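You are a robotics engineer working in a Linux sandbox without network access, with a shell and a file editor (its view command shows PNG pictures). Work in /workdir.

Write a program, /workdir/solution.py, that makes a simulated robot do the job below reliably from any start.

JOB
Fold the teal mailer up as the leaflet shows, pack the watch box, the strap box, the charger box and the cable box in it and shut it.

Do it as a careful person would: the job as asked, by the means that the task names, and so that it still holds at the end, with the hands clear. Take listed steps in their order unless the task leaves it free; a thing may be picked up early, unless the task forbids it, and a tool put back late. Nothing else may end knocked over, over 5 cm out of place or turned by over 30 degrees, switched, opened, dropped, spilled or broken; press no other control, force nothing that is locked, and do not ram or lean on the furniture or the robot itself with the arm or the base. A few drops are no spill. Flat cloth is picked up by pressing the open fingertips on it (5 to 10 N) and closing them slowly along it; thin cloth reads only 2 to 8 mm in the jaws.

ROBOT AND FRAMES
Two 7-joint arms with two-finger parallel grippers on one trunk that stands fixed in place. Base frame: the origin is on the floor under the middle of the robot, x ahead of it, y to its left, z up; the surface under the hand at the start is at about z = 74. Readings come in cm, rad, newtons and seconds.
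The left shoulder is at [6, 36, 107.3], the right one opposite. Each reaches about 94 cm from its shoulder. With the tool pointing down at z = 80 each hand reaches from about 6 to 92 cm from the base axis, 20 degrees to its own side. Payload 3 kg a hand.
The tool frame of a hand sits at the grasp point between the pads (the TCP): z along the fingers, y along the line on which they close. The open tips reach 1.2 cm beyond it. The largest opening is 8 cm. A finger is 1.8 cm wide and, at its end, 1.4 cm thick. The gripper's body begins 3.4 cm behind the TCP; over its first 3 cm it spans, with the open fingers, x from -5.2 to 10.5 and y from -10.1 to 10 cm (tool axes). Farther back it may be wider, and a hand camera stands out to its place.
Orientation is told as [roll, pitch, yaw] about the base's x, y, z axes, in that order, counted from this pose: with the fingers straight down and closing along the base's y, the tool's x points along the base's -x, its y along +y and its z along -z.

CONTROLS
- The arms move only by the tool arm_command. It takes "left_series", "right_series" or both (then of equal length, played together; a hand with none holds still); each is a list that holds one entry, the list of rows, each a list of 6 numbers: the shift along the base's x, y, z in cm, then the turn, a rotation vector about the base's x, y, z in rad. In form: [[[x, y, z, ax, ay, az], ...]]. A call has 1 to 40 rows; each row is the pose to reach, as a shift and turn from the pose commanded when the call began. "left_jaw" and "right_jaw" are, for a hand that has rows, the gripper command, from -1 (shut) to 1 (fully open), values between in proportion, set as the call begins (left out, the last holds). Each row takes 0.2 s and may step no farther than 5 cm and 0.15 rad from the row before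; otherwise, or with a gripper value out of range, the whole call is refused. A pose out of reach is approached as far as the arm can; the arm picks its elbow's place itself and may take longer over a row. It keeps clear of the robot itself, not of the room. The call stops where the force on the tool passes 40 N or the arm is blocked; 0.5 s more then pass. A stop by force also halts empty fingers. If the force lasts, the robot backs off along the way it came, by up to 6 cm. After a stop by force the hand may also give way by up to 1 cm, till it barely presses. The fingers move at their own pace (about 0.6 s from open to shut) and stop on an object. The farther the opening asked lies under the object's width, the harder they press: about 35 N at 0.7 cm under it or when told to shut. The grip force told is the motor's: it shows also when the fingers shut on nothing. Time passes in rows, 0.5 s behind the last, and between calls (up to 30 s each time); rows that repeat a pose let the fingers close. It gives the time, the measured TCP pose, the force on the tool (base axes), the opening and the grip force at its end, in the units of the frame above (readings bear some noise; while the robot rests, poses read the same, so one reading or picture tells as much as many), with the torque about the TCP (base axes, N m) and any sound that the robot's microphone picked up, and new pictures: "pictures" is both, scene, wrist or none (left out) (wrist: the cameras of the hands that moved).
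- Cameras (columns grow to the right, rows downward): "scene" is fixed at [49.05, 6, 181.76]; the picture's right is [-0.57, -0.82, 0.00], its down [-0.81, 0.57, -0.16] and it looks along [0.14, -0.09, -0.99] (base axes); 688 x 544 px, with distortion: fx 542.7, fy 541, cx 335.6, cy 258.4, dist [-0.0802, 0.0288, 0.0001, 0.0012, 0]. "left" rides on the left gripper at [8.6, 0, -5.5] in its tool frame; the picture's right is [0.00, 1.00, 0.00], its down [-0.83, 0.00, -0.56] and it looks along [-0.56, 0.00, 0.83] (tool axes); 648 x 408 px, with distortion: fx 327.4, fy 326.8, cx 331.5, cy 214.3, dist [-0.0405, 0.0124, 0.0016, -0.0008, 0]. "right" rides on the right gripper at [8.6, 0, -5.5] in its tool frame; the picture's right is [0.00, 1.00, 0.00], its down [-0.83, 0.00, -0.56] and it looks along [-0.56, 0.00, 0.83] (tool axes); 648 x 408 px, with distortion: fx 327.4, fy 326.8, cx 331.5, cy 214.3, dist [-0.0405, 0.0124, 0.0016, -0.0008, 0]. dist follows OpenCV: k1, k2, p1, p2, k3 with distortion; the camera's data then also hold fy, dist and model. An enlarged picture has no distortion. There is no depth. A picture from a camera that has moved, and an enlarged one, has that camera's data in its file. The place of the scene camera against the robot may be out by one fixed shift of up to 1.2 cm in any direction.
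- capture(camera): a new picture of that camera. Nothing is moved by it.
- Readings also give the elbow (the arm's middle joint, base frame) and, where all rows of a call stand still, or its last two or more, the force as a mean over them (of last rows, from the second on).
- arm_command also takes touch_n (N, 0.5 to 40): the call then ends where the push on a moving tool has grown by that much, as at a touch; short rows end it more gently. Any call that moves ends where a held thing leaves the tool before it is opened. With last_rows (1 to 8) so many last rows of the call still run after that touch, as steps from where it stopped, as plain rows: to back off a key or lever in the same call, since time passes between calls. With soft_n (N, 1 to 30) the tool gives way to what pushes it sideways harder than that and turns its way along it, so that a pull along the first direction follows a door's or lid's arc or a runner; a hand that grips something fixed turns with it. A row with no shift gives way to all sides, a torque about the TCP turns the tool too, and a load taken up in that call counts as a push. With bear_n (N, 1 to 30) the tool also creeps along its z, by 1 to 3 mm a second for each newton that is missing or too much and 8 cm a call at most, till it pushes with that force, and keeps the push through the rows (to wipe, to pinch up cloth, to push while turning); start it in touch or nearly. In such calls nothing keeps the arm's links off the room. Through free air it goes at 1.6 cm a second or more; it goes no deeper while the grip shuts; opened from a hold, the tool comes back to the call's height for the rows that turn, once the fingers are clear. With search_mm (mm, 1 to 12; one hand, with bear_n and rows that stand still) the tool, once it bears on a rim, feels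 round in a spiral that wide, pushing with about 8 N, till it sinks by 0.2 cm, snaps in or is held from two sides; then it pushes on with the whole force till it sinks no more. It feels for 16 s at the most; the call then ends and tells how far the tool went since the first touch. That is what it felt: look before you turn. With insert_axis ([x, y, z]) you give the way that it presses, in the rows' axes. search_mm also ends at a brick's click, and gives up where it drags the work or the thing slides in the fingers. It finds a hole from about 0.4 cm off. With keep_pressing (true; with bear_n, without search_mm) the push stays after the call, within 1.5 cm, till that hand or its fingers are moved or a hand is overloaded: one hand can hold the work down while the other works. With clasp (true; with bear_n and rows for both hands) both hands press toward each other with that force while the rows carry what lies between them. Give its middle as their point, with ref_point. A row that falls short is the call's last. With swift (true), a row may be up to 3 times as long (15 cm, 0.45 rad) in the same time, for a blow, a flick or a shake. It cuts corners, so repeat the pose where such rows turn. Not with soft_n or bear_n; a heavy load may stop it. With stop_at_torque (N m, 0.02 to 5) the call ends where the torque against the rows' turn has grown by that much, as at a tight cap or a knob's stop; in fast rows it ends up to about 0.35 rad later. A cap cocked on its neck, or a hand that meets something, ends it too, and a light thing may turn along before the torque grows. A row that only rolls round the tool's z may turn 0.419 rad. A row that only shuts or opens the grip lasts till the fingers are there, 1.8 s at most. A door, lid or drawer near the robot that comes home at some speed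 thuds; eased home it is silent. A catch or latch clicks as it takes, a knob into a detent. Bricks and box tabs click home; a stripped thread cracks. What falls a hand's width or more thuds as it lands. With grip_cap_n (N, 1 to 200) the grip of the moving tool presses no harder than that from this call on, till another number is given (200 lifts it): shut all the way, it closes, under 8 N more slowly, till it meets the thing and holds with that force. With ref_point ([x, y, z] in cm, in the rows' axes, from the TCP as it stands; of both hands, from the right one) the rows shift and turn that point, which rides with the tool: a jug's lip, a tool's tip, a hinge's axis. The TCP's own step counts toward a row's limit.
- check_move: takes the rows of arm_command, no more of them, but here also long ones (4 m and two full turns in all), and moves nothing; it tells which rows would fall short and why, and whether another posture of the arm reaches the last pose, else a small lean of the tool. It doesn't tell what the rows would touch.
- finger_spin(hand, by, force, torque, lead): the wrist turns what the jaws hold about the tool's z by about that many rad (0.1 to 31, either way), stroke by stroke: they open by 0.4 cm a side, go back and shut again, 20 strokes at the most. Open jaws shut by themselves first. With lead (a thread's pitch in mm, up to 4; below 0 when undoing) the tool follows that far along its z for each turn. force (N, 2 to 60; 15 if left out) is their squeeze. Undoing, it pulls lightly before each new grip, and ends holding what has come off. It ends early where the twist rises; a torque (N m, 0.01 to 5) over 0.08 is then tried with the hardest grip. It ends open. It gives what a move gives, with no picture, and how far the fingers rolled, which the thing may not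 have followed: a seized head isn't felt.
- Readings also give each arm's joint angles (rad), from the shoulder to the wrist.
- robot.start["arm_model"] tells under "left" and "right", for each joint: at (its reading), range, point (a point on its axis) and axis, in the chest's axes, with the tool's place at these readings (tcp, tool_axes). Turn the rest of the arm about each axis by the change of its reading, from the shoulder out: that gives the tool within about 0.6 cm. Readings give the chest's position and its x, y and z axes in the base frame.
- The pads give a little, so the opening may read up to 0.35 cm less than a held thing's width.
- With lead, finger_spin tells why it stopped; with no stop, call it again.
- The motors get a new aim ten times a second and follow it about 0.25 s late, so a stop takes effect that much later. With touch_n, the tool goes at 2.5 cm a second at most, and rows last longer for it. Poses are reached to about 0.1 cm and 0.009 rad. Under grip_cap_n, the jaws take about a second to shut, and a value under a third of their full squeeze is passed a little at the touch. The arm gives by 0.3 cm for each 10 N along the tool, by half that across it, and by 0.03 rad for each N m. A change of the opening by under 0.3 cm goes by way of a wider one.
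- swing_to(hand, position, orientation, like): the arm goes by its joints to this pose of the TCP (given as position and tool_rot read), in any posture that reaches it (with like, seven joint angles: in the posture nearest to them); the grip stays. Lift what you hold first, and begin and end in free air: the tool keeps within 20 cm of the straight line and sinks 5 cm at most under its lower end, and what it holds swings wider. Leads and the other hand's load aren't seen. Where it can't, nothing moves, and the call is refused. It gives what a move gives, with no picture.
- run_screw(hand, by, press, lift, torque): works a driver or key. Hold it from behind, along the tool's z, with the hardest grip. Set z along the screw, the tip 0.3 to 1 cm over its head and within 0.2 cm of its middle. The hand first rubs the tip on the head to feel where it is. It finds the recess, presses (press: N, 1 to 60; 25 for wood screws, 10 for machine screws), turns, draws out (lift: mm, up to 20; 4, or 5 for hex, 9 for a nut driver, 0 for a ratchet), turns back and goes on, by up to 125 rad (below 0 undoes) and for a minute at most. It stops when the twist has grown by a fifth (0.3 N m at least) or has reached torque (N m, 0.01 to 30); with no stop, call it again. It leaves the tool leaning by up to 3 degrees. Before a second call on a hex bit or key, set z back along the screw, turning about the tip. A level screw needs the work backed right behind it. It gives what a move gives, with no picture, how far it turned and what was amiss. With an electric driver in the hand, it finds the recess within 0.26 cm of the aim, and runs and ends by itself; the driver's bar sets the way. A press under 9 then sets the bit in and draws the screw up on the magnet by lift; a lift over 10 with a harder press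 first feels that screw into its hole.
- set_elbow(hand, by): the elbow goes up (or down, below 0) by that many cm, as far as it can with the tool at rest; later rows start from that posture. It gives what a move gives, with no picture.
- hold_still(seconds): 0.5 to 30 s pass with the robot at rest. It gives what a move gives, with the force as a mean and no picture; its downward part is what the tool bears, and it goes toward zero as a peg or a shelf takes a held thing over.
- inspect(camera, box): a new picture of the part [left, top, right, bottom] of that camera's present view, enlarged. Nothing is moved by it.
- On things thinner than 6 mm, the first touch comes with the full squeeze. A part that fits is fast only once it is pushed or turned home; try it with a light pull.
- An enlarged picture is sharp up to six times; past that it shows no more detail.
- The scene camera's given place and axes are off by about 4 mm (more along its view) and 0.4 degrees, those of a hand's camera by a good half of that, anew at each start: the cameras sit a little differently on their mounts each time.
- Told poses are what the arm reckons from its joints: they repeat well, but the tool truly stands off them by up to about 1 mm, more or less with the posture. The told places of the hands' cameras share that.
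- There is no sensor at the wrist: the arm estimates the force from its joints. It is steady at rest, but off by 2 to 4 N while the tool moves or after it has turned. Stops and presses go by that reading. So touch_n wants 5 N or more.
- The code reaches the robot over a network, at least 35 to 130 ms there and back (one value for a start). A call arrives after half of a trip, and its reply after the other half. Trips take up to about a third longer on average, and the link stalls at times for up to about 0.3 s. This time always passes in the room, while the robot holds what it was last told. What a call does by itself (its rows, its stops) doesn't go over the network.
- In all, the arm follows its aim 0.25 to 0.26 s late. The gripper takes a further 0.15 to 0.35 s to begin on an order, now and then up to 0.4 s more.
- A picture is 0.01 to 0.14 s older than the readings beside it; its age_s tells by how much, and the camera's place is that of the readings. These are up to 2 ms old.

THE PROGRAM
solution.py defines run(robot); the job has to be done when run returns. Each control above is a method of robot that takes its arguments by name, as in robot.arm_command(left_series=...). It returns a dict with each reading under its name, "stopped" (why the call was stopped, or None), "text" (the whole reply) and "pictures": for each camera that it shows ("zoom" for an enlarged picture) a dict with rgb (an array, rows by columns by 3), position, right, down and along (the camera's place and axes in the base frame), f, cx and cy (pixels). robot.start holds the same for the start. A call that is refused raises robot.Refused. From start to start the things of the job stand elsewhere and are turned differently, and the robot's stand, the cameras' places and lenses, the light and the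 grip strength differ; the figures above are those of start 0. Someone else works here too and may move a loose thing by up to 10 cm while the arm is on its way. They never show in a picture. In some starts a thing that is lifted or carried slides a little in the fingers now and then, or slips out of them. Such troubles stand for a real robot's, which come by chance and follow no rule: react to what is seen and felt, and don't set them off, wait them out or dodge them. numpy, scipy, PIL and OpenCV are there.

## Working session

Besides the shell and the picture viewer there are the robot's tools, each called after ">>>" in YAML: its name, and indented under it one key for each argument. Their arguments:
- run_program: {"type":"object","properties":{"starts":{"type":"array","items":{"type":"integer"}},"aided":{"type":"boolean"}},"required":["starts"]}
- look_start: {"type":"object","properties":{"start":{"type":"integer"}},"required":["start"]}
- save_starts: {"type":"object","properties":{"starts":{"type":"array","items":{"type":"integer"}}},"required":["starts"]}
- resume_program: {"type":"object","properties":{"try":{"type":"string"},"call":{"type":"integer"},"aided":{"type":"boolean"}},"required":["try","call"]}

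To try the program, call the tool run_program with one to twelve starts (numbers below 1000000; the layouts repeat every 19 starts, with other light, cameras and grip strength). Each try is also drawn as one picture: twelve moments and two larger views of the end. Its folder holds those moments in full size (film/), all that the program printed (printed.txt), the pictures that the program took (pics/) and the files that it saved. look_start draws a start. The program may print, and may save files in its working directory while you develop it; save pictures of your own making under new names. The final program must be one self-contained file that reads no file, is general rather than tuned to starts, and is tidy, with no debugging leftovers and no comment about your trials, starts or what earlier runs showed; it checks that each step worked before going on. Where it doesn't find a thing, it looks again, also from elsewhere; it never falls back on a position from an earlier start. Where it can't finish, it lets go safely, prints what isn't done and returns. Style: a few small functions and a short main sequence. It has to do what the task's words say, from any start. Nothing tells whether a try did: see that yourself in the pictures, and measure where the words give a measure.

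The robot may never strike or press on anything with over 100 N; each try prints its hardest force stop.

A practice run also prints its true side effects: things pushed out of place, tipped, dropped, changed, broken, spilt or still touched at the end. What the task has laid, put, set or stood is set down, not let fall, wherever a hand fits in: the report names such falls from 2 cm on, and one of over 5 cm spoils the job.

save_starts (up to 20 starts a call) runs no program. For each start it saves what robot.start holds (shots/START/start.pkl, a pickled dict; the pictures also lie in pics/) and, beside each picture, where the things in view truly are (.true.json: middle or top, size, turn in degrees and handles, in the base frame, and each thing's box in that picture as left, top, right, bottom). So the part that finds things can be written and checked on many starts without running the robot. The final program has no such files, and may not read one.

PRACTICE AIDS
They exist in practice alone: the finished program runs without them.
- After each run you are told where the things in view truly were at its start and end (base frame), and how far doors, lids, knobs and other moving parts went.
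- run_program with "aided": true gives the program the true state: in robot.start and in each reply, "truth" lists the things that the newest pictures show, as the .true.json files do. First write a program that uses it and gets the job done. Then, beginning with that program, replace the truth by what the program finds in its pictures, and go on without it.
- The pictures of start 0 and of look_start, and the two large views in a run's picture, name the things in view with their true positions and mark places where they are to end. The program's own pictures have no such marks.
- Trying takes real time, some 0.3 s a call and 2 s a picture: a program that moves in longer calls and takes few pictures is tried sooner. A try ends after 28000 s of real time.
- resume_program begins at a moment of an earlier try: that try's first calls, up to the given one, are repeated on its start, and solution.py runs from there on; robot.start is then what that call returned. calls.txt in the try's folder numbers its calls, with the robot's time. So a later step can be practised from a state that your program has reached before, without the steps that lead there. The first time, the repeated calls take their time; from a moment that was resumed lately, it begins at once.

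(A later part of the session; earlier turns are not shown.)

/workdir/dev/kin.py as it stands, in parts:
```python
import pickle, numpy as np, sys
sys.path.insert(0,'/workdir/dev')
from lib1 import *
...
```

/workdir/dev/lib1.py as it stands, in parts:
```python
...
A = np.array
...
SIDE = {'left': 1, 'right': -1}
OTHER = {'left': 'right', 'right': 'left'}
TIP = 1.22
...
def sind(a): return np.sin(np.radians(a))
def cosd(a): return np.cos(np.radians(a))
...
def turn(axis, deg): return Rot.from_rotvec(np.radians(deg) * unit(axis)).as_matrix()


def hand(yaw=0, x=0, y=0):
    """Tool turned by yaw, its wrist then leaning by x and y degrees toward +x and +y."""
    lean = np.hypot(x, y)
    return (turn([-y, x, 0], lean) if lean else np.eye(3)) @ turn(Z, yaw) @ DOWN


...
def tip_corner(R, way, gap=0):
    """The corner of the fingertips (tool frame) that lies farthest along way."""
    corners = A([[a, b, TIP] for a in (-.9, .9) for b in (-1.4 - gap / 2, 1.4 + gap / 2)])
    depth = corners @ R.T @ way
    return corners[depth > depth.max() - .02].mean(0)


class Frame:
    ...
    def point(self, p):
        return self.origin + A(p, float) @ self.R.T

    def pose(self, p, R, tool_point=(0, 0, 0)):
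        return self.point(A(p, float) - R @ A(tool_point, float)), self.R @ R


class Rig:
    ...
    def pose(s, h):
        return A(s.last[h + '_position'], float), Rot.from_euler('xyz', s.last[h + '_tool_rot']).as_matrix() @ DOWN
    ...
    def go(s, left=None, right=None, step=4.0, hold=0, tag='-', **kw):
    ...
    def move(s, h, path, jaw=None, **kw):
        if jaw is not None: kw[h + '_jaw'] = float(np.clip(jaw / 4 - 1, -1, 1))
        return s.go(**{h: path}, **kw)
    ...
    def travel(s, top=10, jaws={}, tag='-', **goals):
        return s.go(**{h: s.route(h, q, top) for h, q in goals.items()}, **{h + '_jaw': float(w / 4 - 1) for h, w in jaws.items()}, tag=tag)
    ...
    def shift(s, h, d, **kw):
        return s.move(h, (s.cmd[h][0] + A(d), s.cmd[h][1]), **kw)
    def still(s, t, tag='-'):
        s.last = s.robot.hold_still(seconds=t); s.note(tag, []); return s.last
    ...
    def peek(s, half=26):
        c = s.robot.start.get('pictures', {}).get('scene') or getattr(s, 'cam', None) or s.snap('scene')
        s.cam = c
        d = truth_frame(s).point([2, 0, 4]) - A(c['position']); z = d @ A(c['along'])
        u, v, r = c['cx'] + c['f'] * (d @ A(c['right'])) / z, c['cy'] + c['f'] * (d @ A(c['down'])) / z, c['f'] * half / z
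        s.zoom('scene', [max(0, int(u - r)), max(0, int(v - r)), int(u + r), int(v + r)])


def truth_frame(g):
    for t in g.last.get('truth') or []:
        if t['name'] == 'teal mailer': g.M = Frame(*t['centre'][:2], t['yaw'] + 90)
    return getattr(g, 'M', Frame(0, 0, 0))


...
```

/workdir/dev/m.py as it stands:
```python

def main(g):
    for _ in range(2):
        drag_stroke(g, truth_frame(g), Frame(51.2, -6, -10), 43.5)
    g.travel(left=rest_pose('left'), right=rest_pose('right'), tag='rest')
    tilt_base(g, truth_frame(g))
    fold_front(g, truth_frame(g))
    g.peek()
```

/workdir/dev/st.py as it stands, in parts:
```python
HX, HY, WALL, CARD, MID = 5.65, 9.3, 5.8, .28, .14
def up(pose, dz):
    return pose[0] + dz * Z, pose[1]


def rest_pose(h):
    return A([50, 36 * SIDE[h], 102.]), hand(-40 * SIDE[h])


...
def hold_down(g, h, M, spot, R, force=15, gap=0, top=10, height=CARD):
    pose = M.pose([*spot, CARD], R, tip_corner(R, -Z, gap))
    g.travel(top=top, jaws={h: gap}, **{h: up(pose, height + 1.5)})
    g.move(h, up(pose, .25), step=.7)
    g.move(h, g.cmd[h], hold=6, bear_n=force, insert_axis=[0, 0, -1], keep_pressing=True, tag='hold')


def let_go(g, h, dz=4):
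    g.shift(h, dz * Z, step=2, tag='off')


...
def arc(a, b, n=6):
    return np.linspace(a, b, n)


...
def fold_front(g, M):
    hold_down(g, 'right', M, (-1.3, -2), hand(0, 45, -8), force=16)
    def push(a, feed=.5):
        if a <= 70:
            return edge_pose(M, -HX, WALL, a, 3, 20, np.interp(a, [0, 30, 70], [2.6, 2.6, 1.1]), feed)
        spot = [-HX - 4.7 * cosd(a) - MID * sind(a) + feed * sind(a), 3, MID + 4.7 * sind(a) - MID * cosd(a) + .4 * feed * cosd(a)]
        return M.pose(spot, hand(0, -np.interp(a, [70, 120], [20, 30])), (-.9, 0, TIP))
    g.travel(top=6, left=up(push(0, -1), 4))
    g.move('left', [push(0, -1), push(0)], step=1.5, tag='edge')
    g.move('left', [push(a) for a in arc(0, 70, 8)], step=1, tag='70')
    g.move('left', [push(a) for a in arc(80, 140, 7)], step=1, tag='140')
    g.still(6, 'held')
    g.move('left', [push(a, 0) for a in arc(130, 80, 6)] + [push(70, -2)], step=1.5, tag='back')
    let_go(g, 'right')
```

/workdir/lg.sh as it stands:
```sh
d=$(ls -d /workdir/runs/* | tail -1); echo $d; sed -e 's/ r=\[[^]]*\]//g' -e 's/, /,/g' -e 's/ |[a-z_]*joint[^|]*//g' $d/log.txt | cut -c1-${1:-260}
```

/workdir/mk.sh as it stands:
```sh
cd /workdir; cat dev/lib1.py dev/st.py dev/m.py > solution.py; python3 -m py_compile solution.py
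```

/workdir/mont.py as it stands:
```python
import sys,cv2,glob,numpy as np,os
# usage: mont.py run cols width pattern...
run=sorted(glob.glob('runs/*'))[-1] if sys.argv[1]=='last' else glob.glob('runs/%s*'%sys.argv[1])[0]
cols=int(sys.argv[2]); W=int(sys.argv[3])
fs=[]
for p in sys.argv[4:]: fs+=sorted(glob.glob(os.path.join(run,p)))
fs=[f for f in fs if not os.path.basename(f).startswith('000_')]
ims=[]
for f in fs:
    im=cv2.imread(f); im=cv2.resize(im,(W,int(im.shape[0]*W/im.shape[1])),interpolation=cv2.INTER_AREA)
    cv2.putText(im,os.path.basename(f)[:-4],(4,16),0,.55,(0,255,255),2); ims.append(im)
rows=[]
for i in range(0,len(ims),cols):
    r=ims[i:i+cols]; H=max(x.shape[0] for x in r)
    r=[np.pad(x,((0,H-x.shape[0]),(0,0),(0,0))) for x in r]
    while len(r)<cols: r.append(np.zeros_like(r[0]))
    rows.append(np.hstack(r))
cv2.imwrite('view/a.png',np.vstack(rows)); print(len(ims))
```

View /workdir/view/a.png

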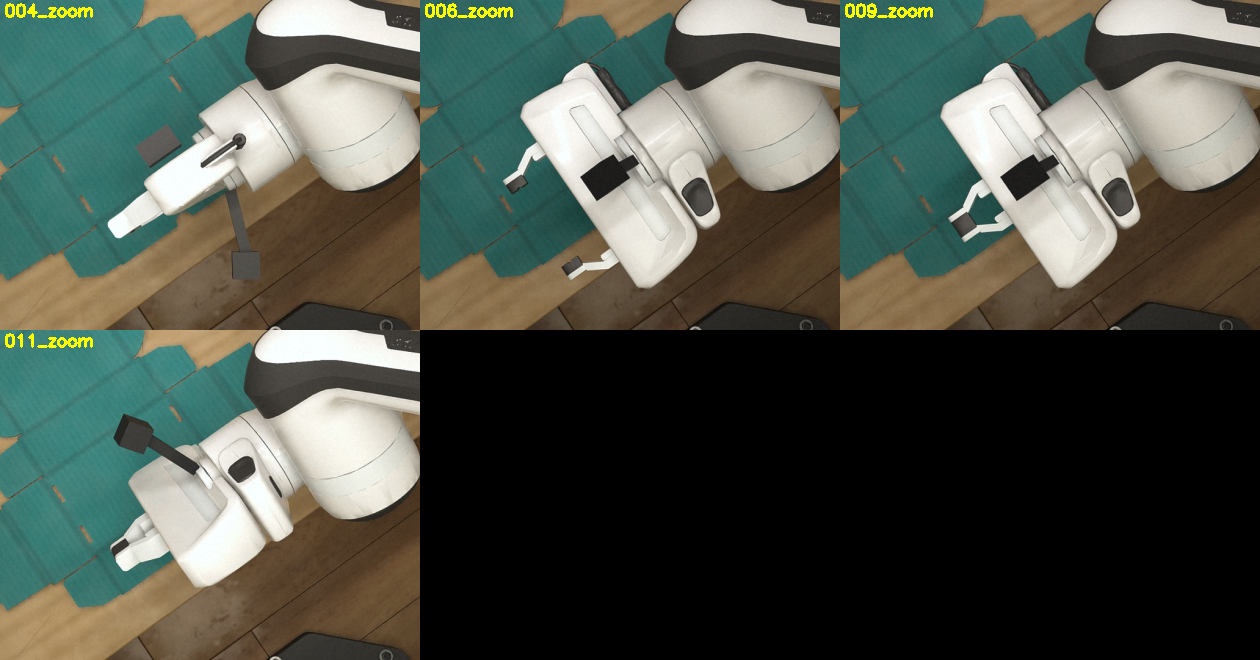

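```bash
cd /workdir; cat > dev/geo.py <<'E'
import sys; sys.path.insert(0,'/workdir/dev')
from lib1 import *
# panels: name: (parent, hinge point, outward direction, polygon) in flat mailer coordinates
P={'base':(None,None,None,[(-5.65,-9.3),(5.65,-9.3),(5.65,9.3),(-5.65,9.3)]),
 'f':('base',(-5.65,0),(-1,0),[(-5.65,-9),(-11.45,-9),(-11.45,9),(-5.65,9)]),
 'b':('base',(5.65,0),(1,0),[(5.65,-9),(11.45,-9),(11.45,9),(5.65,9)]),
 'lid':('b',(11.45,0),(1,0),[(11.45,-8.2),(22.35,-8.2),(22.35,8.2),(11.45,8.2)]),
 'tuck':('lid',(22.35,0),(1,0),[(22.35,-7.73),(26,-7.73),(27.58,-6),(27.58,6),(26,7.73),(22.35,7.73)])}
for n,s in (('L',1),('R',-1)):
    for w,e in (('f',-1),('b',1)):
        P[n+w+'E']=(w,(0,9*s),(0,s),[(e*x,s*y) for x,y in [(5.95,9),(11.25,9),(11.05,11.8),(9.65,14.22),(5.95,14.22)]])
    P[n+'out']=('base',(0,9.3*s),(0,s),[(-5.78,9.3*s),(5.78,9.3*s),(5.78,15.1*s),(-5.78,15.1*s)])
    P[n+'top']=(n+'out',(0,15.1*s),(0,s),[(-5.35,15.1*s),(5.35,15.1*s),(5.35,15.8*s),(-5.35,15.8*s)])
    P[n+'in']=(n+'top',(0,15.8*s),(0,s),[(-5.35,15.8*s),(5.35,15.8*s),(5.08,21.38*s),(-5.08,21.38*s)])
    P[n+'W']=('lid',(0,8.2*s),(0,s),[(11.7,8.2*s),(16.3,13.08*s),(20.05,13.08*s),(21.7,8.2*s)])
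def fill(poly):
    poly=A(poly,np.float32); lo,hi=poly.min(0),poly.max(0)
    g=[(x,y) for x in np.arange(lo[0],hi[0],.5) for y in np.arange(lo[1],hi[1],.5) if cv2.pointPolygonTest(poly,(float(x),float(y)),False)>=0]
    for a,b in zip(poly,np.roll(poly,1,0)): g+=list(np.linspace(a,b,int(np.linalg.norm(b-a)/.2)+2))
    return np.c_[A(g),np.full(len(g),.14)]
PTS={k:fill(v[3]) for k,v in P.items()}
def place(k,pts,ang):
    while P[k][0]:
        par,h,d,_=P[k]; h=A([*h,.14]); pts=(pts-h)@turn(np.cross([*d,0],Z),ang.get(k,0)).T+h; k=par
    return pts
def parts(gap):
    b={'slab':((-2,-10.1,-10.7),(2,10.1,-3.4)),'small':((-5.2,-2,-8),(-3,2,-4.5)),'cam':((7.8,-1.3,-8),(10.9,1.3,-4.8)),
       'brk':((2,-.6,-9.5),(8,.6,-6.5)),'flange':((-4.4,-4.4,-16),(4.4,4.4,-10.7)),'wrist':((-6,-6,-26),(6,6,-16))}
    for n,s in (('+',1),('-',-1)):
        f=lambda a,c:(min(s*(a+gap/2),s*(c+gap/2)),max(s*(a+gap/2),s*(c+gap/2)))
        y=f(0,1.4); b['tip'+n]=((-.9,y[0],-.5),(.9,y[1],1.22)); y=f(1.1,2.3); b['knk'+n]=((-1,y[0],-3.4),(1,y[1],-1.2))
    return b
def dist(pts,pose,gap):
    q=(pts-pose[0])@pose[1]; out={}
    for n,(lo,hi) in parts(gap).items():
        d=np.maximum(A(lo)-q,q-A(hi)); out[n]=(np.linalg.norm(np.maximum(d,0),axis=1)+np.minimum(d.max(1),0)).min()
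    return out
def handpts(pose,gap):
    o={}
    for n,(lo,hi) in parts(gap).items():
        g=np.stack(np.meshgrid(*[np.linspace(a,b,max(2,int((b-a)/.7))) for a,b in zip(lo,hi)]),-1).reshape(-1,3); o[n]=g@pose[1].T+pose[0]
    return o
def report(pose,gap,ang,limit=.8,other=None):
    s=[]
    for k in P:
        for n,d in dist(place(k,PTS[k],ang),pose,gap).items():
            if d-.14<limit: s.append(f'{n}/{k}={d-.14:.1f}')
    hp=handpts(pose,gap)
    s+=[f'{n}/table={p[:,2].min():.1f}' for n,p in hp.items() if p[:,2].min()<limit]
    if other:
        d=min((v,m+'/'+n) for m,p in hp.items() for n,v in dist(p,*other).items()); s.append(f'hands {d[1]}={d[0]:.1f}')
    return ' '.join(s)
M0=Frame(0,0,0); M0.origin=np.zeros(3)
E
cat >> dev/st.py <<'E'


def fold_back(g, M):
    hold_down(g, 'left', M, (3.5, 18), hand(-90, -8, 16), force=12)
    let_go(g, 'right')
    def push(a, feed=.3):
        along, normal = A([cosd(a), 0, sind(a)]), A([-sind(a), 0, cosd(a)])
        spot = [HX, -1, MID] + (21.9 if a < 90 else 20) * along - MID * normal - feed * X * sind(min(a, 90)) ** .2 - (2 * Z if a < 90 else 0)
        return M.pose(spot, hand(), (.9, 0, TIP))
    g.travel(top=10, right=up(push(13, -1.2), 5))
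    g.move('right', [push(13, -1.2), push(13)], step=1.5, tag='edge')
    g.move('right', [push(a) for a in arc(20, 90, 8)], step=2.5, tag='90')
    g.move('right', [push(a) for a in arc(100, 147, 6)], step=2.5, tag='147')
    g.still(6, 'held')
    g.move('right', [push(a) for a in arc(140, 90, 6)] + [push(75, -2), up(push(75, -2), 5)], step=3, tag='back')
    let_go(g, 'left')


def front_grip(M, s):
    return M.pose([-HX, 7 * s, 4.5], hand(-90 * s, 0, 22 * s))


def ear_pose(M, s, e, a):
    """The finger that has turned the ear on side s of the front (e = -1) or back (e = 1) wall by a."""
    along, normal = A([-e * sind(a), s * cosd(a), 0]), A([-e * cosd(a), -s * sind(a), 0])
    spot = A([e * HX, 9 * s, 3.]) + 4 * along - MID * normal
    if e < 0:
        R = hand(0, 0, 15 * s)
        return M.pose(spot, R, tip_corner(R, normal) * [1, 1, .6])
    yaw = np.clip(a, 0, 85)
    R = hand(s * (yaw - 90), -20 * sind(yaw), s * (15 + 15 * cosd(yaw)))
    return M.pose(spot, R, [np.clip((a - 85) / 20, 0, 1) * .9, s * 3.25, .8])
E
cat > /tmp/e.py <<'E'
import sys; sys.path.insert(0,'/workdir/dev')
from geo import *
exec(open('/workdir/dev/st.py').read())
s=-1
H=(front_grip(M0,-s),.3)
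print('holder',report(*H,dict(f=90,b=85)))
for a in (-15,0,20,40,60,80,100,128): print('back',a,report(ear_pose(M0,s,1,a),6.5,dict(f=90,b=85,RbE=max(a,0)),other=H))
for a in (-15,0,20,40,60,80,100,128): print('front',a,report(ear_pose(M0,s,-1,a),0,dict(f=90,b=85,RbE=75,RfE=max(a,0)),other=H))
E
python3 /tmp/e.py
```

```text
holder tip+/f=0.0 tip-/f=0.0
back -15 tip-/RbE=0.7 small/RW=0.8 hands small/small=15.7
back 0 tip-/RbE=-0.3 knk-/RbE=0.8 hands small/small=15.6
back 20 tip-/RbE=-0.3 hands slab/small=12.9
back 40 knk+/f=0.6 knk+/RfE=0.8 tip-/RbE=-0.2 hands slab/small=8.5
back 60 tip-/RbE=-0.2 hands slab/small=4.7
back 80 tip-/RbE=-0.1 hands slab/small=2.6
back 100 tip-/RbE=-0.2 hands slab/small=1.2
back 128 cam/f=0.4 small/lid=0.3 tip-/RbE=-0.5 knk-/RbE=0.7 hands slab/small=0.9
front -15 hands slab/small=6.7
front 0 tip+/RfE=-0.0 knk+/RfE=-0.1 tip-/RfE=-0.0 knk-/RfE=0.4 hands slab/small=8.2
front 20 tip+/RfE=0.1 knk+/RfE=-0.1 tip-/RfE=0.4 hands slab/small=9.4
front 40 tip+/RfE=0.1 knk+/RfE=-0.1 hands slab/small=8.8
front 60 tip+/RfE=0.0 knk+/RfE=-0.1 hands slab/small=7.8
front 80 tip+/RfE=-0.0 knk+/RfE=-0.2 hands slab/small=6.5
front 100 tip+/RfE=-0.0 knk+/RfE=-0.0 tip+/RbE=0.7 tip-/RbE=0.5 hands slab/small=5.2
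front 128 tip+/RfE=0.0 knk+/RfE=-0.0 hands slab/small=3.4
```

```bash
cd /workdir; python3 - <<'E'
s=open('dev/lib1.py').read()
s=s.replace("int(u + r), int(v + r)])","min(int(u + r), c['rgb'].shape[1]), min(int(v + r), c['rgb'].shape[0])])")
open('dev/lib1.py','w').write(s)
s=open('dev/st.py').read()
s=s.replace("def ear_pose(M, s, e, a):","def ear_pose(M, s, e, a, gap=0):").replace("s * 3.25, .8])","s * gap / 2, .8])")
s=s.replace("""[push(70, -2)], step=1.5, tag='back')
    let_go(g, 'right')""","""[push(70, -2), up(push(70, -2), 5)], step=1.5, tag='back')""")
s+='''

def take_front(g, M, h):
    grip = front_grip(M, SIDE[h])
    g.travel(top=12, jaws={h: 4.5}, **{h: (grip[0] - 5 * grip[1][:, 2], grip[1])})
    g.move(h, grip, step=2)
    g.move(h, grip, jaw=0, hold=3, tag='pinch')


def leave_front(g, h):
    g.move(h, g.cmd[h], jaw=3, hold=2)
    g.shift(h, -6 * g.cmd[h][1][:, 2], tag='free')


def carry(g, h, M, goal):
    g.move(h, [up(front_grip(Frame(*(A([*M.origin[:2], M.yaw]) * (1 - u) + u * A([*goal.origin[:2], goal.yaw]))), SIDE[h]), .1)
               for u in arc(0, 1)], step=1.5, tag='carried')
    g.move(h, up(front_grip(goal, SIDE[h]), -.25), step=1, tag='pressed')


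def fold_ears(g, M, h):
    s = SIDE[h]
    start = ear_pose(M, s, 1, -18, 6.5)
    g.travel(top=8, jaws={h: 6.5}, **{h: (start[0] + M.R @ [0, 7 * s, 2], start[1])})
    g.move(h, [start] + [ear_pose(M, s, 1, a, 6.5) for a in arc(0, 45, 4)], step=1.5, tag='bE45')
    g.move(h, [ear_pose(M, s, 1, a, 2.5) for a in arc(70, 128, 6)], jaw=2.5, step=1.5, tag='bE128')
    g.still(6, 'held')
    g.move(h, [ear_pose(M, s, 1, a, 2.5) for a in arc(115, 70, 4)] + [up(ear_pose(M, s, 1, 70, 2.5), 4)], step=2, tag='back')
    start = ear_pose(M, s, -1, -18)
    g.travel(top=9, jaws={h: 0}, **{h: start})
    g.move(h, [ear_pose(M, s, -1, a) for a in arc(0, 128, 10)], step=1.5, tag='fE128')
    g.still(6, 'held')
    g.move(h, [ear_pose(M, s, -1, a) for a in arc(115, 60, 4)] + [up(ear_pose(M, s, -1, 60), 5)], step=2, tag='back')
'''
open('dev/st.py','w').write(s)
open('dev/m.py','w').write('''
def main(g):
    g.shift('left', 5 * Z)
    fold_back(g, truth_frame(g))
    g.travel(left=rest_pose('left'), right=rest_pose('right'), tag='rest')
    g.peek()
    take_front(g, truth_frame(g), 'left')
    carry(g, 'left', truth_frame(g), Frame(60, 0, 0))
    fold_ears(g, truth_frame(g), 'right')
    g.travel(right=rest_pose('right'), tag='rest')
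    g.peek()
''')
E
sh mk.sh
```

```text
(no output)
```

>>> resume_program:
  try: "032_start13"
  call: 37
  aided: true

```text
start 13: the program ran to its end; ended at 169 s after 31 calls; force stops 0; side effects: post box front is still touched; picture: runs/033_start13/film.png
truly, at the start (base frame, cm): teal mailer middle [60.5, -2.0, 74.1], turned -90.0 degrees; watch box middle [64.2, 32.9, 74.9], turned 147.0 degrees; teal mailer inside top [60.9, -2.0, 74.3], turned -90.0 degrees; strap box middle [76.7, 32.1, 74.8], turned 120.0 degrees; charger box middle [56.8, -39.5, 74.9], turned 136.0 degrees; cable box middle [77.9, -34.1, 74.8], turned -60.0 degrees; teal mailer left front ear middle [52.1, 9.5, 74.1], turned to -0.0 degrees (shut 90.0, open 0.0); teal mailer left inner wall middle [60.5, 16.7, 74.1], turned to 0.0 degrees (shut 90.0, open 0.0); teal mailer left wall top middle [60.5, 13.5, 74.1], turned to 0.0 degrees (shut 90.0, open 0.0); teal mailer left outer wall middle [60.5, 10.3, 74.1], turned to -0.0 degrees (shut 90.0, open 0.0); teal mailer right inner wall middle [60.5, -20.6, 74.1], turned to 0.0 degrees (shut 90.0, open 0.0); teal mailer right wall top middle [60.5, -17.5, 74.1], turned to 0.0 degrees (shut 90.0, open 0.0); teal mailer right front ear middle [52.1, -13.5, 74.1], turned to -0.0 degrees (shut 90.0, open 0.0); teal mailer right outer wall middle [60.5, -14.2, 74.1], turned to -0.0 degrees (shut 90.0, open 0.0); teal mailer front wall middle [52.0, -2.0, 74.1], turned to 0.0 degrees (shut 90.0, open 0.0); teal mailer left back ear middle [68.9, 9.5, 74.1], turned to 0.0 degrees (shut 90.0, open 0.0)
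truly, at the end (base frame, cm): teal mailer middle [60.1, 0.1, 74.2], turned -90.0 degrees; watch box middle [64.2, 32.9, 74.9], turned 147.0 degrees; teal mailer inside top [60.5, 0.1, 74.3], turned -90.0 degrees; strap box middle [76.7, 32.1, 74.8], turned 120.0 degrees; charger box middle [56.8, -39.5, 74.9], turned 136.0 degrees; cable box middle [77.9, -34.1, 74.8], turned -60.0 degrees; teal mailer left front ear middle [54.4, 11.6, 76.9], turned to -0.7 degrees (shut 90.0, open 0.0); teal mailer front wall middle [54.4, 0.1, 77.0], turned to 89.5 degrees (shut 90.0, open 0.0); teal mailer left outer wall middle [60.1, 12.3, 74.2], turned to 0.2 degrees (shut 90.0, open 0.0); teal mailer left wall top middle [60.1, 15.6, 74.2], turned to -0.3 degrees (shut 90.0, open 0.0); teal mailer left back ear middle [66.4, 11.6, 76.8], turned to -1.1 degrees (shut 90.0, open 0.0); teal mailer left inner wall middle [60.1, 18.8, 74.2], turned to 0.3 degrees (shut 90.0, open 0.0); teal mailer back wall middle [66.4, 0.1, 77.0], turned to 77.1 degrees (shut 90.0, open 0.0); teal mailer left lid wing middle [68.0, 10.4, 85.3], turned to 0.0 degrees (shut 90.0, open 0.0); teal mailer right front ear middle [56.9, -9.5, 76.9], turned to 76.5 degrees (shut 90.0, open 0.0); teal mailer lid middle [68.1, 0.1, 85.2], turned to 2.2 degrees (shut 90.0, open 0.0)
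truly, parts that move: teal mailer left front ear turns from 90 (shut) to 0 (open) degrees: -0 at the start, -6.8 to 0.1 on the way, -0.7 at the end; teal mailer left inner wall turns from 90 (shut) to 0 (open) degrees: 0 at the start, 0 to 0.6 on the way, 0.3 at the end; teal mailer left wall top turns from 90 (shut) to 0 (open) degrees: 0 at the start, -0.4 to 0.2 on the way, -0.3 at the end; teal mailer left outer wall turns from 90 (shut) to 0 (open) degrees: -0 at the start, -1 to 1.5 on the way, 0.2 at the end; teal mailer right inner wall turns from 90 (shut) to 0 (open) degrees: 0 at the start, 0 to 0.1 on the way, 0.1 at the end; teal mailer right wall top turns from 90 (shut) to 0 (open) degrees: 0 at the start, -0.1 to 0 on the way, -0.1 at the end; teal mailer right front ear turns from 90 (shut) to 0 (open) degrees: -0 at the start, -13.6 to 132.6 on the way, 76.5 at the end; teal mailer right outer wall turns from 90 (shut) to 0 (open) degrees: -0 at the start, -0 to 1.5 on the way, 0 at the end
```

```bash
cd /workdir; sh lg.sh; python3 mont.py last 2 600 'pics/*zoom.png'
```

```text
/workdir/runs/033_start13
#4 hold t=93.9 L p=[4.68,17.52,1.74] F=[-1,1,12] || M=51.6,-6.0,-11
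#5 off t=95.3 R p=[-1.22,-0.85,5.32] F=[3,1,1] || M=51.6,-6.0,-11
#7 edge t=100.4 R p=[28.1,-0.93,3.83] F=[7,-3,2] || M=51.2,-5.8,-12
#8 90 t=103.8 R p=[7.81,-0.91,20.93] F=[2,1,4] || tuck=4 lid=12 b=78 M=50.1,-5.2,-16
#9 147 t=106.4 R p=[-8.95,-2.4,11.91] F=[2,1,3] || lid=14 M=50.1,-5.2,-16
#10 held t=113.0 || LbE=-3 M=50.1,-5.2,-16
#11 back t=116.4 R p=[15.73,-0.18,25.0] F=[0,-1,1] || LbE=-1 tuck=2 lid=3 M=50.1,-5.2,-16
#12 off t=117.9 L p=[4.83,17.43,5.37] F=[0,1,2] || M=50.1,-5.2,-16
#13 rest t=122.1 L p=[-11.42,39.54,27.59] F=[0,0,1] R p=[8.11,-29.7,27.54] F=[1,0,0] || M=50.1,-5.2,-16
#18 pinch t=130.4 L p=[-5.75,6.87,4.12] F=[0,0,3] w=0.26 || f=90 b=75 M=50.2,-5.1,-16
#19 carried t=132.4 L p=[-5.67,6.85,4.24] F=[-1,1,3] w=0.26 || b=73 M=60.0,0.1,0
#20 pressed t=133.3 L p=[-5.65,6.82,4.12] F=[-2,3,10] w=0.26 || M=60.0,0.1,0
#22 bE45 t=140.5 R p=[-0.84,-11.62,3.92] F=[1,-17,6] w=6.44 || RbE=33 RfE=-14 M=60.6,0.9,3
#23 bE128 t=142.9 R p=[2.43,-5.63,3.89] F=[-2,0,3] w=2.44 || RbE=12 b=78 M=60.1,0.1,0
#24 held t=149.5 || M=60.1,0.1,0
#25 back t=151.8 R p=[0.85,-9.7,7.51] F=[0,0,0] w=2.44 || M=60.1,0.1,0
#27 fE128 t=157.0 R p=[-1.89,-8.22,2.9] F=[2,-3,3] || RfE=133 M=60.1,0.1,0
#28 held t=163.6 || M=60.1,0.1,0
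#29 back t=165.6 R p=[-3.55,-12.68,7.88] F=[2,0,1] || RfE=76 M=60.1,0.1,0
#30 rest t=169.2 R p=[-10.38,-36.16,27.52] F=[2,0,0] || M=60.1,0.1,0
2
```

View /workdir/view/a.png

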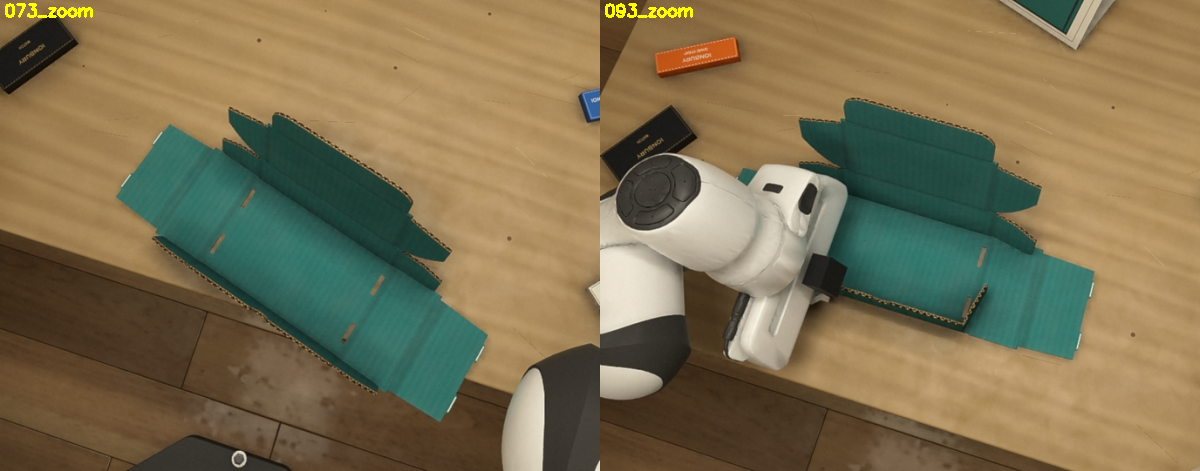

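```bash
cd /workdir
cat runs/033_start13/calls.txt | sed -n 36,70p | tr '\n' ';'; python3 mont.py last 3 420 'film/0[6-9]*.png' 'film/1*.png'
```

```text
36 82.8 s hold_still;37 84.8 s arm_command;38 86.4 s arm_command;39 90.7 s arm_command;40 91.9 s arm_command;41 93.9 s arm_command;42 95.3 s arm_command;43 98.5 s arm_command;44 100.4 s arm_command;45 103.8 s arm_command;46 106.4 s arm_command;47 113.0 s hold_still;48 116.4 s arm_command;49 117.9 s arm_command;50 122.1 s arm_command;51 122.2 s capture;52 122.3 s inspect;53 126.6 s arm_command;54 128.2 s arm_command;55 130.4 s arm_command;56 132.4 s arm_command;57 133.3 s arm_command;58 137.3 s arm_command;59 140.5 s arm_command;60 142.9 s arm_command;61 149.5 s hold_still;62 151.8 s arm_command;63 154.3 s arm_command;64 157.0 s arm_command;65 163.6 s hold_still;66 165.6 s arm_command;67 169.2 s arm_command;68 169.3 s inspect;6
```

View /workdir/view/a.png

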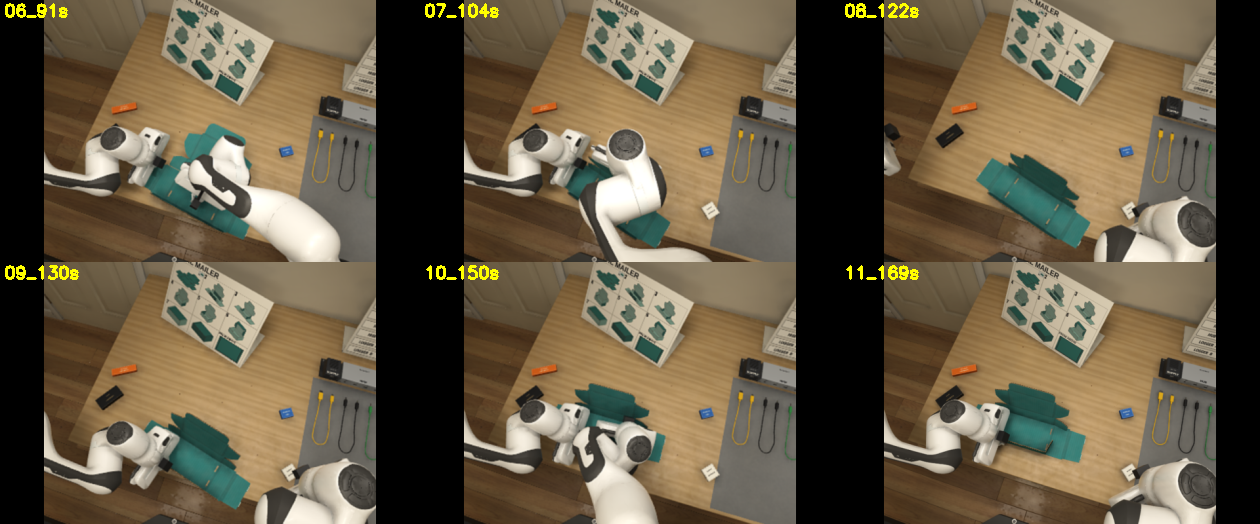

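```bash
cd /workdir; python3 - <<'E'
s=open('dev/st.py').read()
s=s[:s.index('def fold_back')]
s+='''def fold_back(g, M):
    hold_down(g, 'left', M, (0, 18), hand(-90, 0, 16), force=15, gap=6.5)
    let_go(g, 'right')
    def push(a, feed=.1):
        along, normal = A([cosd(a), 0, sind(a)]), A([-sind(a), 0, cosd(a)])
        spot = [HX, 3, MID] + (21.9 if a < 90 else 20) * along - MID * normal - feed * X - (2.3 * Z if a < 90 else 0)
        return M.pose(spot, hand(), (.9, 0, TIP))
    g.travel(top=10, right=up(push(13, -1.2), 5))
    g.move('right', [push(13, -1.2), push(13, -.2)], step=1.5, tag='edge')
    g.move('right', [push(a, .3) for a in arc(20, 90, 8)], step=2.5, tag='90')
    g.move('right', [push(a) for a in arc(100, 156, 6)], step=2.5, tag='156')
    g.still(6, 'held')
    g.move('right', [push(a) for a in arc(145, 90, 6)] + [push(75, -2), up(push(75, -2), 5)], step=3, tag='back')
    let_go(g, 'left')


def front_grip(M, s):
    return M.pose([-HX, 6.2 * s, 4.5], hand(-90 * s, 0, 22 * s))


def take_front(g, M, h):
    grip = front_grip(M, SIDE[h])
    g.travel(top=12, jaws={h: 4.5}, **{h: (grip[0] - 5 * grip[1][:, 2], grip[1])})
    g.move(h, grip, step=2)
    g.move(h, grip, jaw=0, hold=3, tag='pinch')


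def leave_front(g, h):
    g.move(h, up(g.cmd[h], .25), jaw=3, hold=2)
    g.shift(h, -6 * g.cmd[h][1][:, 2], tag='free')


def carry(g, h, M, goal):
    g.move(h, [up(front_grip(Frame(*(A([*M.origin[:2], M.yaw]) * (1 - u) + u * A([*goal.origin[:2], goal.yaw]))), SIDE[h]), .1)
               for u in arc(0, 1)], step=1.5, tag='carried')
    g.move(h, up(front_grip(goal, SIDE[h]), -.25), step=1, tag='pressed')


def ear_pose(M, s, e, a, gap=0, back=.3):
    """The finger that has turned the ear on side s of the front (e = -1) or back (e = 1) wall by a."""
    along, normal = A([-e * sind(a), s * cosd(a), 0]), A([-e * cosd(a), -s * sind(a), 0])
    spot = A([e * HX, 9 * s, 3.4]) + 3.9 * along - MID * normal
    if e < 0:
        R = hand(0, 0, 15 * s)
        return M.pose(spot, R, tip_corner(R, normal) * [1, 1, .6])
    yaw = np.clip(a, 0, 85)
    R = hand(s * (yaw - 90), -18 * sind(yaw), s * (13 + 13 * cosd(yaw)))
    return M.pose(spot + back * X, R, [np.clip((a - 85) / 20, 0, 1) * .9, s * gap / 2, .8])


def fold_ears(g, M, h):
    s = SIDE[h]
    start = ear_pose(M, s, 1, 0, 7.6, 2.2)
    g.travel(top=8, jaws={h: 7.6}, **{h: (start[0] + M.R @ [0, 7 * s, 2], start[1])})
    g.move(h, start, step=2, tag='at ear')
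    g.move(h, [ear_pose(M, s, 1, a, 4) for a in arc(0, 60, 5)], jaw=4, step=1.5, tag='bE60')
    g.move(h, [ear_pose(M, s, 1, a, 4) for a in arc(75, 130, 5)], step=1.5, tag='bE130')
    g.still(6, 'held')
    g.move(h, [ear_pose(M, s, 1, a, 4) for a in arc(115, 70, 4)] + [up(ear_pose(M, s, 1, 70, 4), 4)], step=2, tag='back')
    start = ear_pose(M, s, -1, -18)
    g.travel(top=9, jaws={h: 0}, **{h: start})
    g.move(h, [ear_pose(M, s, -1, a) for a in arc(0, 130, 10)], step=1.5, tag='fE130')
    g.still(6, 'held')
    g.move(h, [ear_pose(M, s, -1, a) for a in arc(115, 60, 4)] + [up(ear_pose(M, s, -1, 60), 5)], step=2, tag='back')


def tipped(M, pose, s, a):
    """The pose when the mailer is tipped about the edge of its base opposite to side s."""
    R, pivot = turn(M.R @ X, s * a), M.point([0, -s * HY, 0])
    return pivot + R @ (pose[0] - pivot), R @ pose[1]


def roll_side(g, M, h):
    s, holder = SIDE[h], OTHER[h]
    grip = front_grip(M, -s)
    def finger(y, z, lean, gap=0, inset=1.4, depth=0):
        return M.pose([0, s * y, z], hand(0, 0, lean * s), (0, -s * (gap / 2 + inset), TIP - depth))
    def lift(a, feed=.45):
        return finger(HY + 12.08 * cosd(a) + MID * sind(a) - feed, 12.08 * sind(a), 20, depth=1.6)
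    def bend(b, gap):
        return finger(HY - 4.7 * sind(b) + MID * cosd(b) - .3, 5.94 + 4.7 * cosd(b) + MID * sind(b), 20 * max(0, 1 - b / 70), gap)
    g.travel(top=8, jaws={h: 0}, **{h: finger(23.5, 1.7, 20)})
    g.move(holder, [tipped(M, grip, s, a) for a in arc(0, 7.5, 3)], step=1, tag='tipped')
    g.move(h, finger(20.3, 1.7, 20), step=1, tag='edge')
    g.go(**{holder: [tipped(M, grip, s, a) for a in (5, 2.5)] + [up(grip, -.25)], h: [lift(a) for a in (16, 19, 22)]}, step=.8, tag='22')
    g.move(h, [lift(a) for a in arc(30, 70, 5)], step=1.5, tag='70')
    g.move(h, [finger(HY + 10.6 * cosd(a) - .2, 10.6 * sind(a), 20) for a in (80, 90)], step=1.5, tag='90')
    g.move(h, [bend(b, 5.4) for b in arc(25, 70, 4)], jaw=5.4, step=1.5, tag='b70')
    g.move(h, [finger(4.4, z, 0, 5.4, 0) for z in (6.3, 3.6)], step=1, tag='b118')
    g.peek()
    g.move(h, finger(6.7, 2.2, 0, 3, 0), jaw=3, step=1.5, hold=2, tag='b150')
    g.move(h, finger(8.95, 2, 0, 0, 0), jaw=0, step=1.5, hold=3, tag='squeeze')
    g.move(h, g.cmd[h], jaw=3, hold=2, tag='open')
    g.shift(h, 7 * Z, tag='up')
'''
open('dev/st.py','w').write(s)
open('dev/m.py','w').write('''
def main(g):
    g.shift('left', 5 * Z)
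    fold_back(g, truth_frame(g))
    g.travel(left=rest_pose('left'), right=rest_pose('right'), tag='rest')
    take_front(g, truth_frame(g), 'left')
    carry(g, 'left', truth_frame(g), Frame(60, 0, 0))
    fold_ears(g, truth_frame(g), 'right')
    g.travel(right=rest_pose('right'), tag='rest')
    g.peek()
    roll_side(g, truth_frame(g), 'right')
    g.travel(right=rest_pose('right'), tag='rest')
    g.peek()
''')
E
sh mk.sh
```

```text
(no output)
```

>>> resume_program:
  try: "032_start13"
  call: 37
  aided: true

```text
start 13: the program ran to its end; ended at 193 s after 45 calls; force stops 0; side effects: post box front is still touched; post box right inner is still touched; picture: runs/034_start13/film.png
truly, at the start (base frame, cm): teal mailer middle [60.5, -2.0, 74.1], turned -90.0 degrees; watch box middle [64.2, 32.9, 74.9], turned 147.0 degrees; teal mailer inside top [60.9, -2.0, 74.3], turned -90.0 degrees; strap box middle [76.7, 32.1, 74.8], turned 120.0 degrees; charger box middle [56.8, -39.5, 74.9], turned 136.0 degrees; cable box middle [77.9, -34.1, 74.8], turned -60.0 degrees; teal mailer left front ear middle [52.1, 9.5, 74.1], turned to -0.0 degrees (shut 90.0, open 0.0); teal mailer left inner wall middle [60.5, 16.7, 74.1], turned to 0.0 degrees (shut 90.0, open 0.0); teal mailer left wall top middle [60.5, 13.5, 74.1], turned to 0.0 degrees (shut 90.0, open 0.0); teal mailer left outer wall middle [60.5, 10.3, 74.1], turned to -0.0 degrees (shut 90.0, open 0.0); teal mailer right inner wall middle [60.5, -20.6, 74.1], turned to 0.0 degrees (shut 90.0, open 0.0); teal mailer right wall top middle [60.5, -17.5, 74.1], turned to 0.0 degrees (shut 90.0, open 0.0); teal mailer right front ear middle [52.1, -13.5, 74.1],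 turned to -0.0 degrees (shut 90.0, open 0.0); teal mailer right outer wall middle [60.5, -14.2, 74.1], turned to -0.0 degrees (shut 90.0, open 0.0); teal mailer front wall middle [52.0, -2.0, 74.1], turned to 0.0 degrees (shut 90.0, open 0.0); teal mailer left back ear middle [68.9, 9.5, 74.1], turned to 0.0 degrees (shut 90.0, open 0.0)
truly, at the end (base frame, cm): teal mailer middle [60.1, -0.2, 74.4], turned -90.0 degrees; watch box middle [64.2, 32.9, 74.9], turned 147.0 degrees; teal mailer inside top [60.5, -0.2, 74.6], turned -90.0 degrees; strap box middle [76.7, 32.1, 74.8], turned 120.0 degrees; charger box middle [56.8, -39.5, 74.9], turned 136.0 degrees; cable box middle [77.9, -34.1, 74.8], turned -60.0 degrees; teal mailer right inner wall middle [60.1, -9.9, 80.8], turned to 76.8 degrees (shut 90.0, open 0.0); teal mailer right wall top middle [60.1, -12.7, 79.9], turned to 33.8 degrees (shut 90.0, open 0.0); teal mailer left front ear middle [54.4, 11.3, 76.9], turned to -0.7 degrees (shut 90.0, open 0.0); teal mailer right outer wall middle [60.1, -11.1, 77.1], turned to 55.2 degrees (shut 90.0, open 0.0); teal mailer right front ear middle [57.0, -9.3, 77.5], turned to 86.9 degrees (shut 90.0, open 0.0); teal mailer front wall middle [54.5, -0.1, 77.3], turned to 89.8 degrees (shut 90.0, open 0.0); teal mailer right lid wing middle [68.3, -10.2, 85.8], turned to -0.4 degrees (shut 90.0, open 0.0); teal mailer left outer wall middle [60.1, 12.0, 74.1], turned to 1.6 degrees (shut 90.0, open 0.0); teal mailer back wall middle [66.7, -0.1, 77.2], turned to 72.1 degrees (shut 90.0, open 0.0); teal mailer lid middle [68.3, 0.1, 85.4], turned to 10.1 degrees (shut 90.0, open 0.0)
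truly, parts that move: teal mailer left front ear turns from 90 (shut) to 0 (open) degrees: -0 at the start, -0.8 to -0 on the way, -0.7 at the end; teal mailer left inner wall turns from 90 (shut) to 0 (open) degrees: 0 at the start, 0 to 0.6 on the way, 0.3 at the end; teal mailer left wall top turns from 90 (shut) to 0 (open) degrees: 0 at the start, -0.3 to 0.3 on the way, -0.3 at the end; teal mailer left outer wall turns from 90 (shut) to 0 (open) degrees: -0 at the start, -0.9 to 2.4 on the way, 1.6 at the end; teal mailer right inner wall turns from 90 (shut) to 0 (open) degrees: 0 at the start, 0 to 112.5 on the way, 76.8 at the end; teal mailer right wall top turns from 90 (shut) to 0 (open) degrees: 0 at the start, -0.1 to 61.8 on the way, 33.8 at the end; teal mailer right front ear turns from 90 (shut) to 0 (open) degrees: -0 at the start, -0.8 to 132.6 on the way, 86.9 at the end; teal mailer right outer wall turns from 90 (shut) to 0 (open) degrees: -0 at the start, -0 to 90.4 on the way, 55.2 at the end
```

```bash
cd /workdir; sh lg.sh; python3 mont.py last 3 500 'pics/*zoom.png'
```

```text
/workdir/runs/034_start13
#4 hold t=93.9 L p=[-0.01,17.47,1.7] F=[-3,2,17] w=6.47 || M=51.6,-6.0,-11
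#5 off t=95.3 R p=[-1.23,-0.84,5.29] F=[3,1,1] || M=51.6,-6.0,-11
#7 edge t=100.4 R p=[28.1,2.84,3.46] F=[6,-1,2] || M=51.5,-6.0,-11
#8 90 t=103.8 R p=[6.48,3.02,20.89] F=[2,0,3] || tuck=3 lid=10 b=83 M=51.2,-5.9,-12
#9 156 t=106.8 R p=[-11.65,2.72,9.24] F=[2,1,2] || LbE=-3 lid=26 M=51.2,-5.9,-12
#10 held t=113.4 || LbE=-5 M=51.2,-5.9,-12
#11 back t=117.0 R p=[14.41,3.19,24.7] F=[0,1,2] || LbE=-1 tuck=2 lid=12 b=80 M=51.2,-5.9,-12
#12 off t=118.5 L p=[0.06,17.43,5.23] F=[1,0,1] w=6.47 || M=51.2,-5.9,-12
#13 rest t=122.7 L p=[-9.86,40.7,27.52] F=[0,0,1] w=6.47 R p=[4.84,-29.78,27.52] F=[1,0,0] || M=51.2,-5.9,-12
#16 pinch t=130.5 L p=[-5.67,6.21,4.05] F=[0,1,3] w=0.26 || f=90 b=78 M=51.2,-5.9,-12
#17 carried t=132.8 L p=[-5.64,6.11,4.1] F=[0,2,3] w=0.26 || M=60.0,0.1,0
#18 pressed t=133.7 L p=[-5.63,6.16,4.05] F=[-2,4,10] w=0.26 || M=60.0,0.0,0
#20 at ear t=139.5 R p=[3.85,-13.3,3.63] F=[0,-2,0] w=7.63 || M=60.1,0.0,0
#21 bE60 t=141.9 R p=[1.12,-9.67,3.96] F=[2,-1,0] w=4.03 || b=86 M=60.0,0.0,0
#22 bE130 t=143.9 R p=[2.76,-5.04,4.42] F=[-1,-1,2] w=4.03 || b=70 M=60.1,0.1,1
#23 held t=150.6 || M=60.2,0.1,0
#24 back t=152.8 R p=[1.03,-8.91,7.98] F=[0,0,1] w=4.03 || M=60.1,0.0,0
#26 fE130 t=157.8 R p=[-2.02,-8.35,3.27] F=[2,-2,1] || RfE=133 M=60.1,0.1,0
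#27 held t=164.4 || M=60.1,0.0,0
#28 back t=166.4 R p=[-3.61,-12.64,8.26] F=[0,0,1] || RfE=77 M=60.1,0.0,0
#29 rest t=170.0 R p=[-10.37,-36.02,27.5] F=[2,0,2] || M=60.1,0.0,0
#33 tipped t=175.3 L p=[-5.65,6.48,4.66] F=[-1,-2,8] w=0.26 || Lout=2 M=60.1,0.2,0 tilt6
#34 edge t=176.7 R p=[-0.23,-22.53,1.88] F=[1,-4,2] || M=60.1,0.3,0 tilt5
#35 22 t=177.9 L p=[-5.61,6.09,4.02] F=[-3,6,9] w=0.26 R p=[-0.22,-21.66,3.26] F=[2,-4,2] || Rin=10 Rtop=11 Rout=12 RbE=80 M=60.1,0.2,0
#36 70 t=180.1 R p=[-0.34,-14.52,10.11] F=[0,-2,4] || Rin=12 Rtop=34 Rout=50 Lout=1 RfE=86 M=60.2,0.1,0
#37 90 t=181.5 R p=[-0.34,-10.98,10.83] F=[0,-1,2] || Rin=10 Rtop=31 Rout=73 RfE=88 RbE=82 M=60.2,0.1,0
#38 b70 t=183.2 R p=[-0.33,-8.92,8.53] F=[2,-2,4] w=5.42 || Rtop=62 Rin=15 Rout=90 RfE=90 RbE=101 M=60.2,0.1,0
#39 b118 t=185.0 R p=[-0.36,-7.27,4.45] F=[2,-1,5] w=5.45 || Rin=91 Rtop=37 RbE=91 M=60.2,0.2,0
#41 b150 t=186.7 R p=[-0.35,-7.48,3.3] F=[0,11,10] w=4.15 || Rin=111 Rtop=28 RbE=89 M=60.1,-0.2,0
#42 squeeze t=188.3 R p=[-0.36,-7.37,3.26] F=[-3,18,10] w=4.18 || Rtop=26 M=60.1,-0.6,0
#43 open t=190.9 R p=[-0.36,-7.35,3.23] F=[2,1,2] w=4.18 || b=72 M=60.0,-0.2,0
#44 up t=192.6 R p=[-0.24,-9.02,8.86] F=[1,1,4] w=3.04 STOP:stopped in row 5 (right hand): the held thing left the tool; the commanded pose is now the || Rin=77 Rtop=34 Rout=55 RfE=87 RbE=80 M=60.1,-0.2,0 tilt2
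HALT stop
3
```

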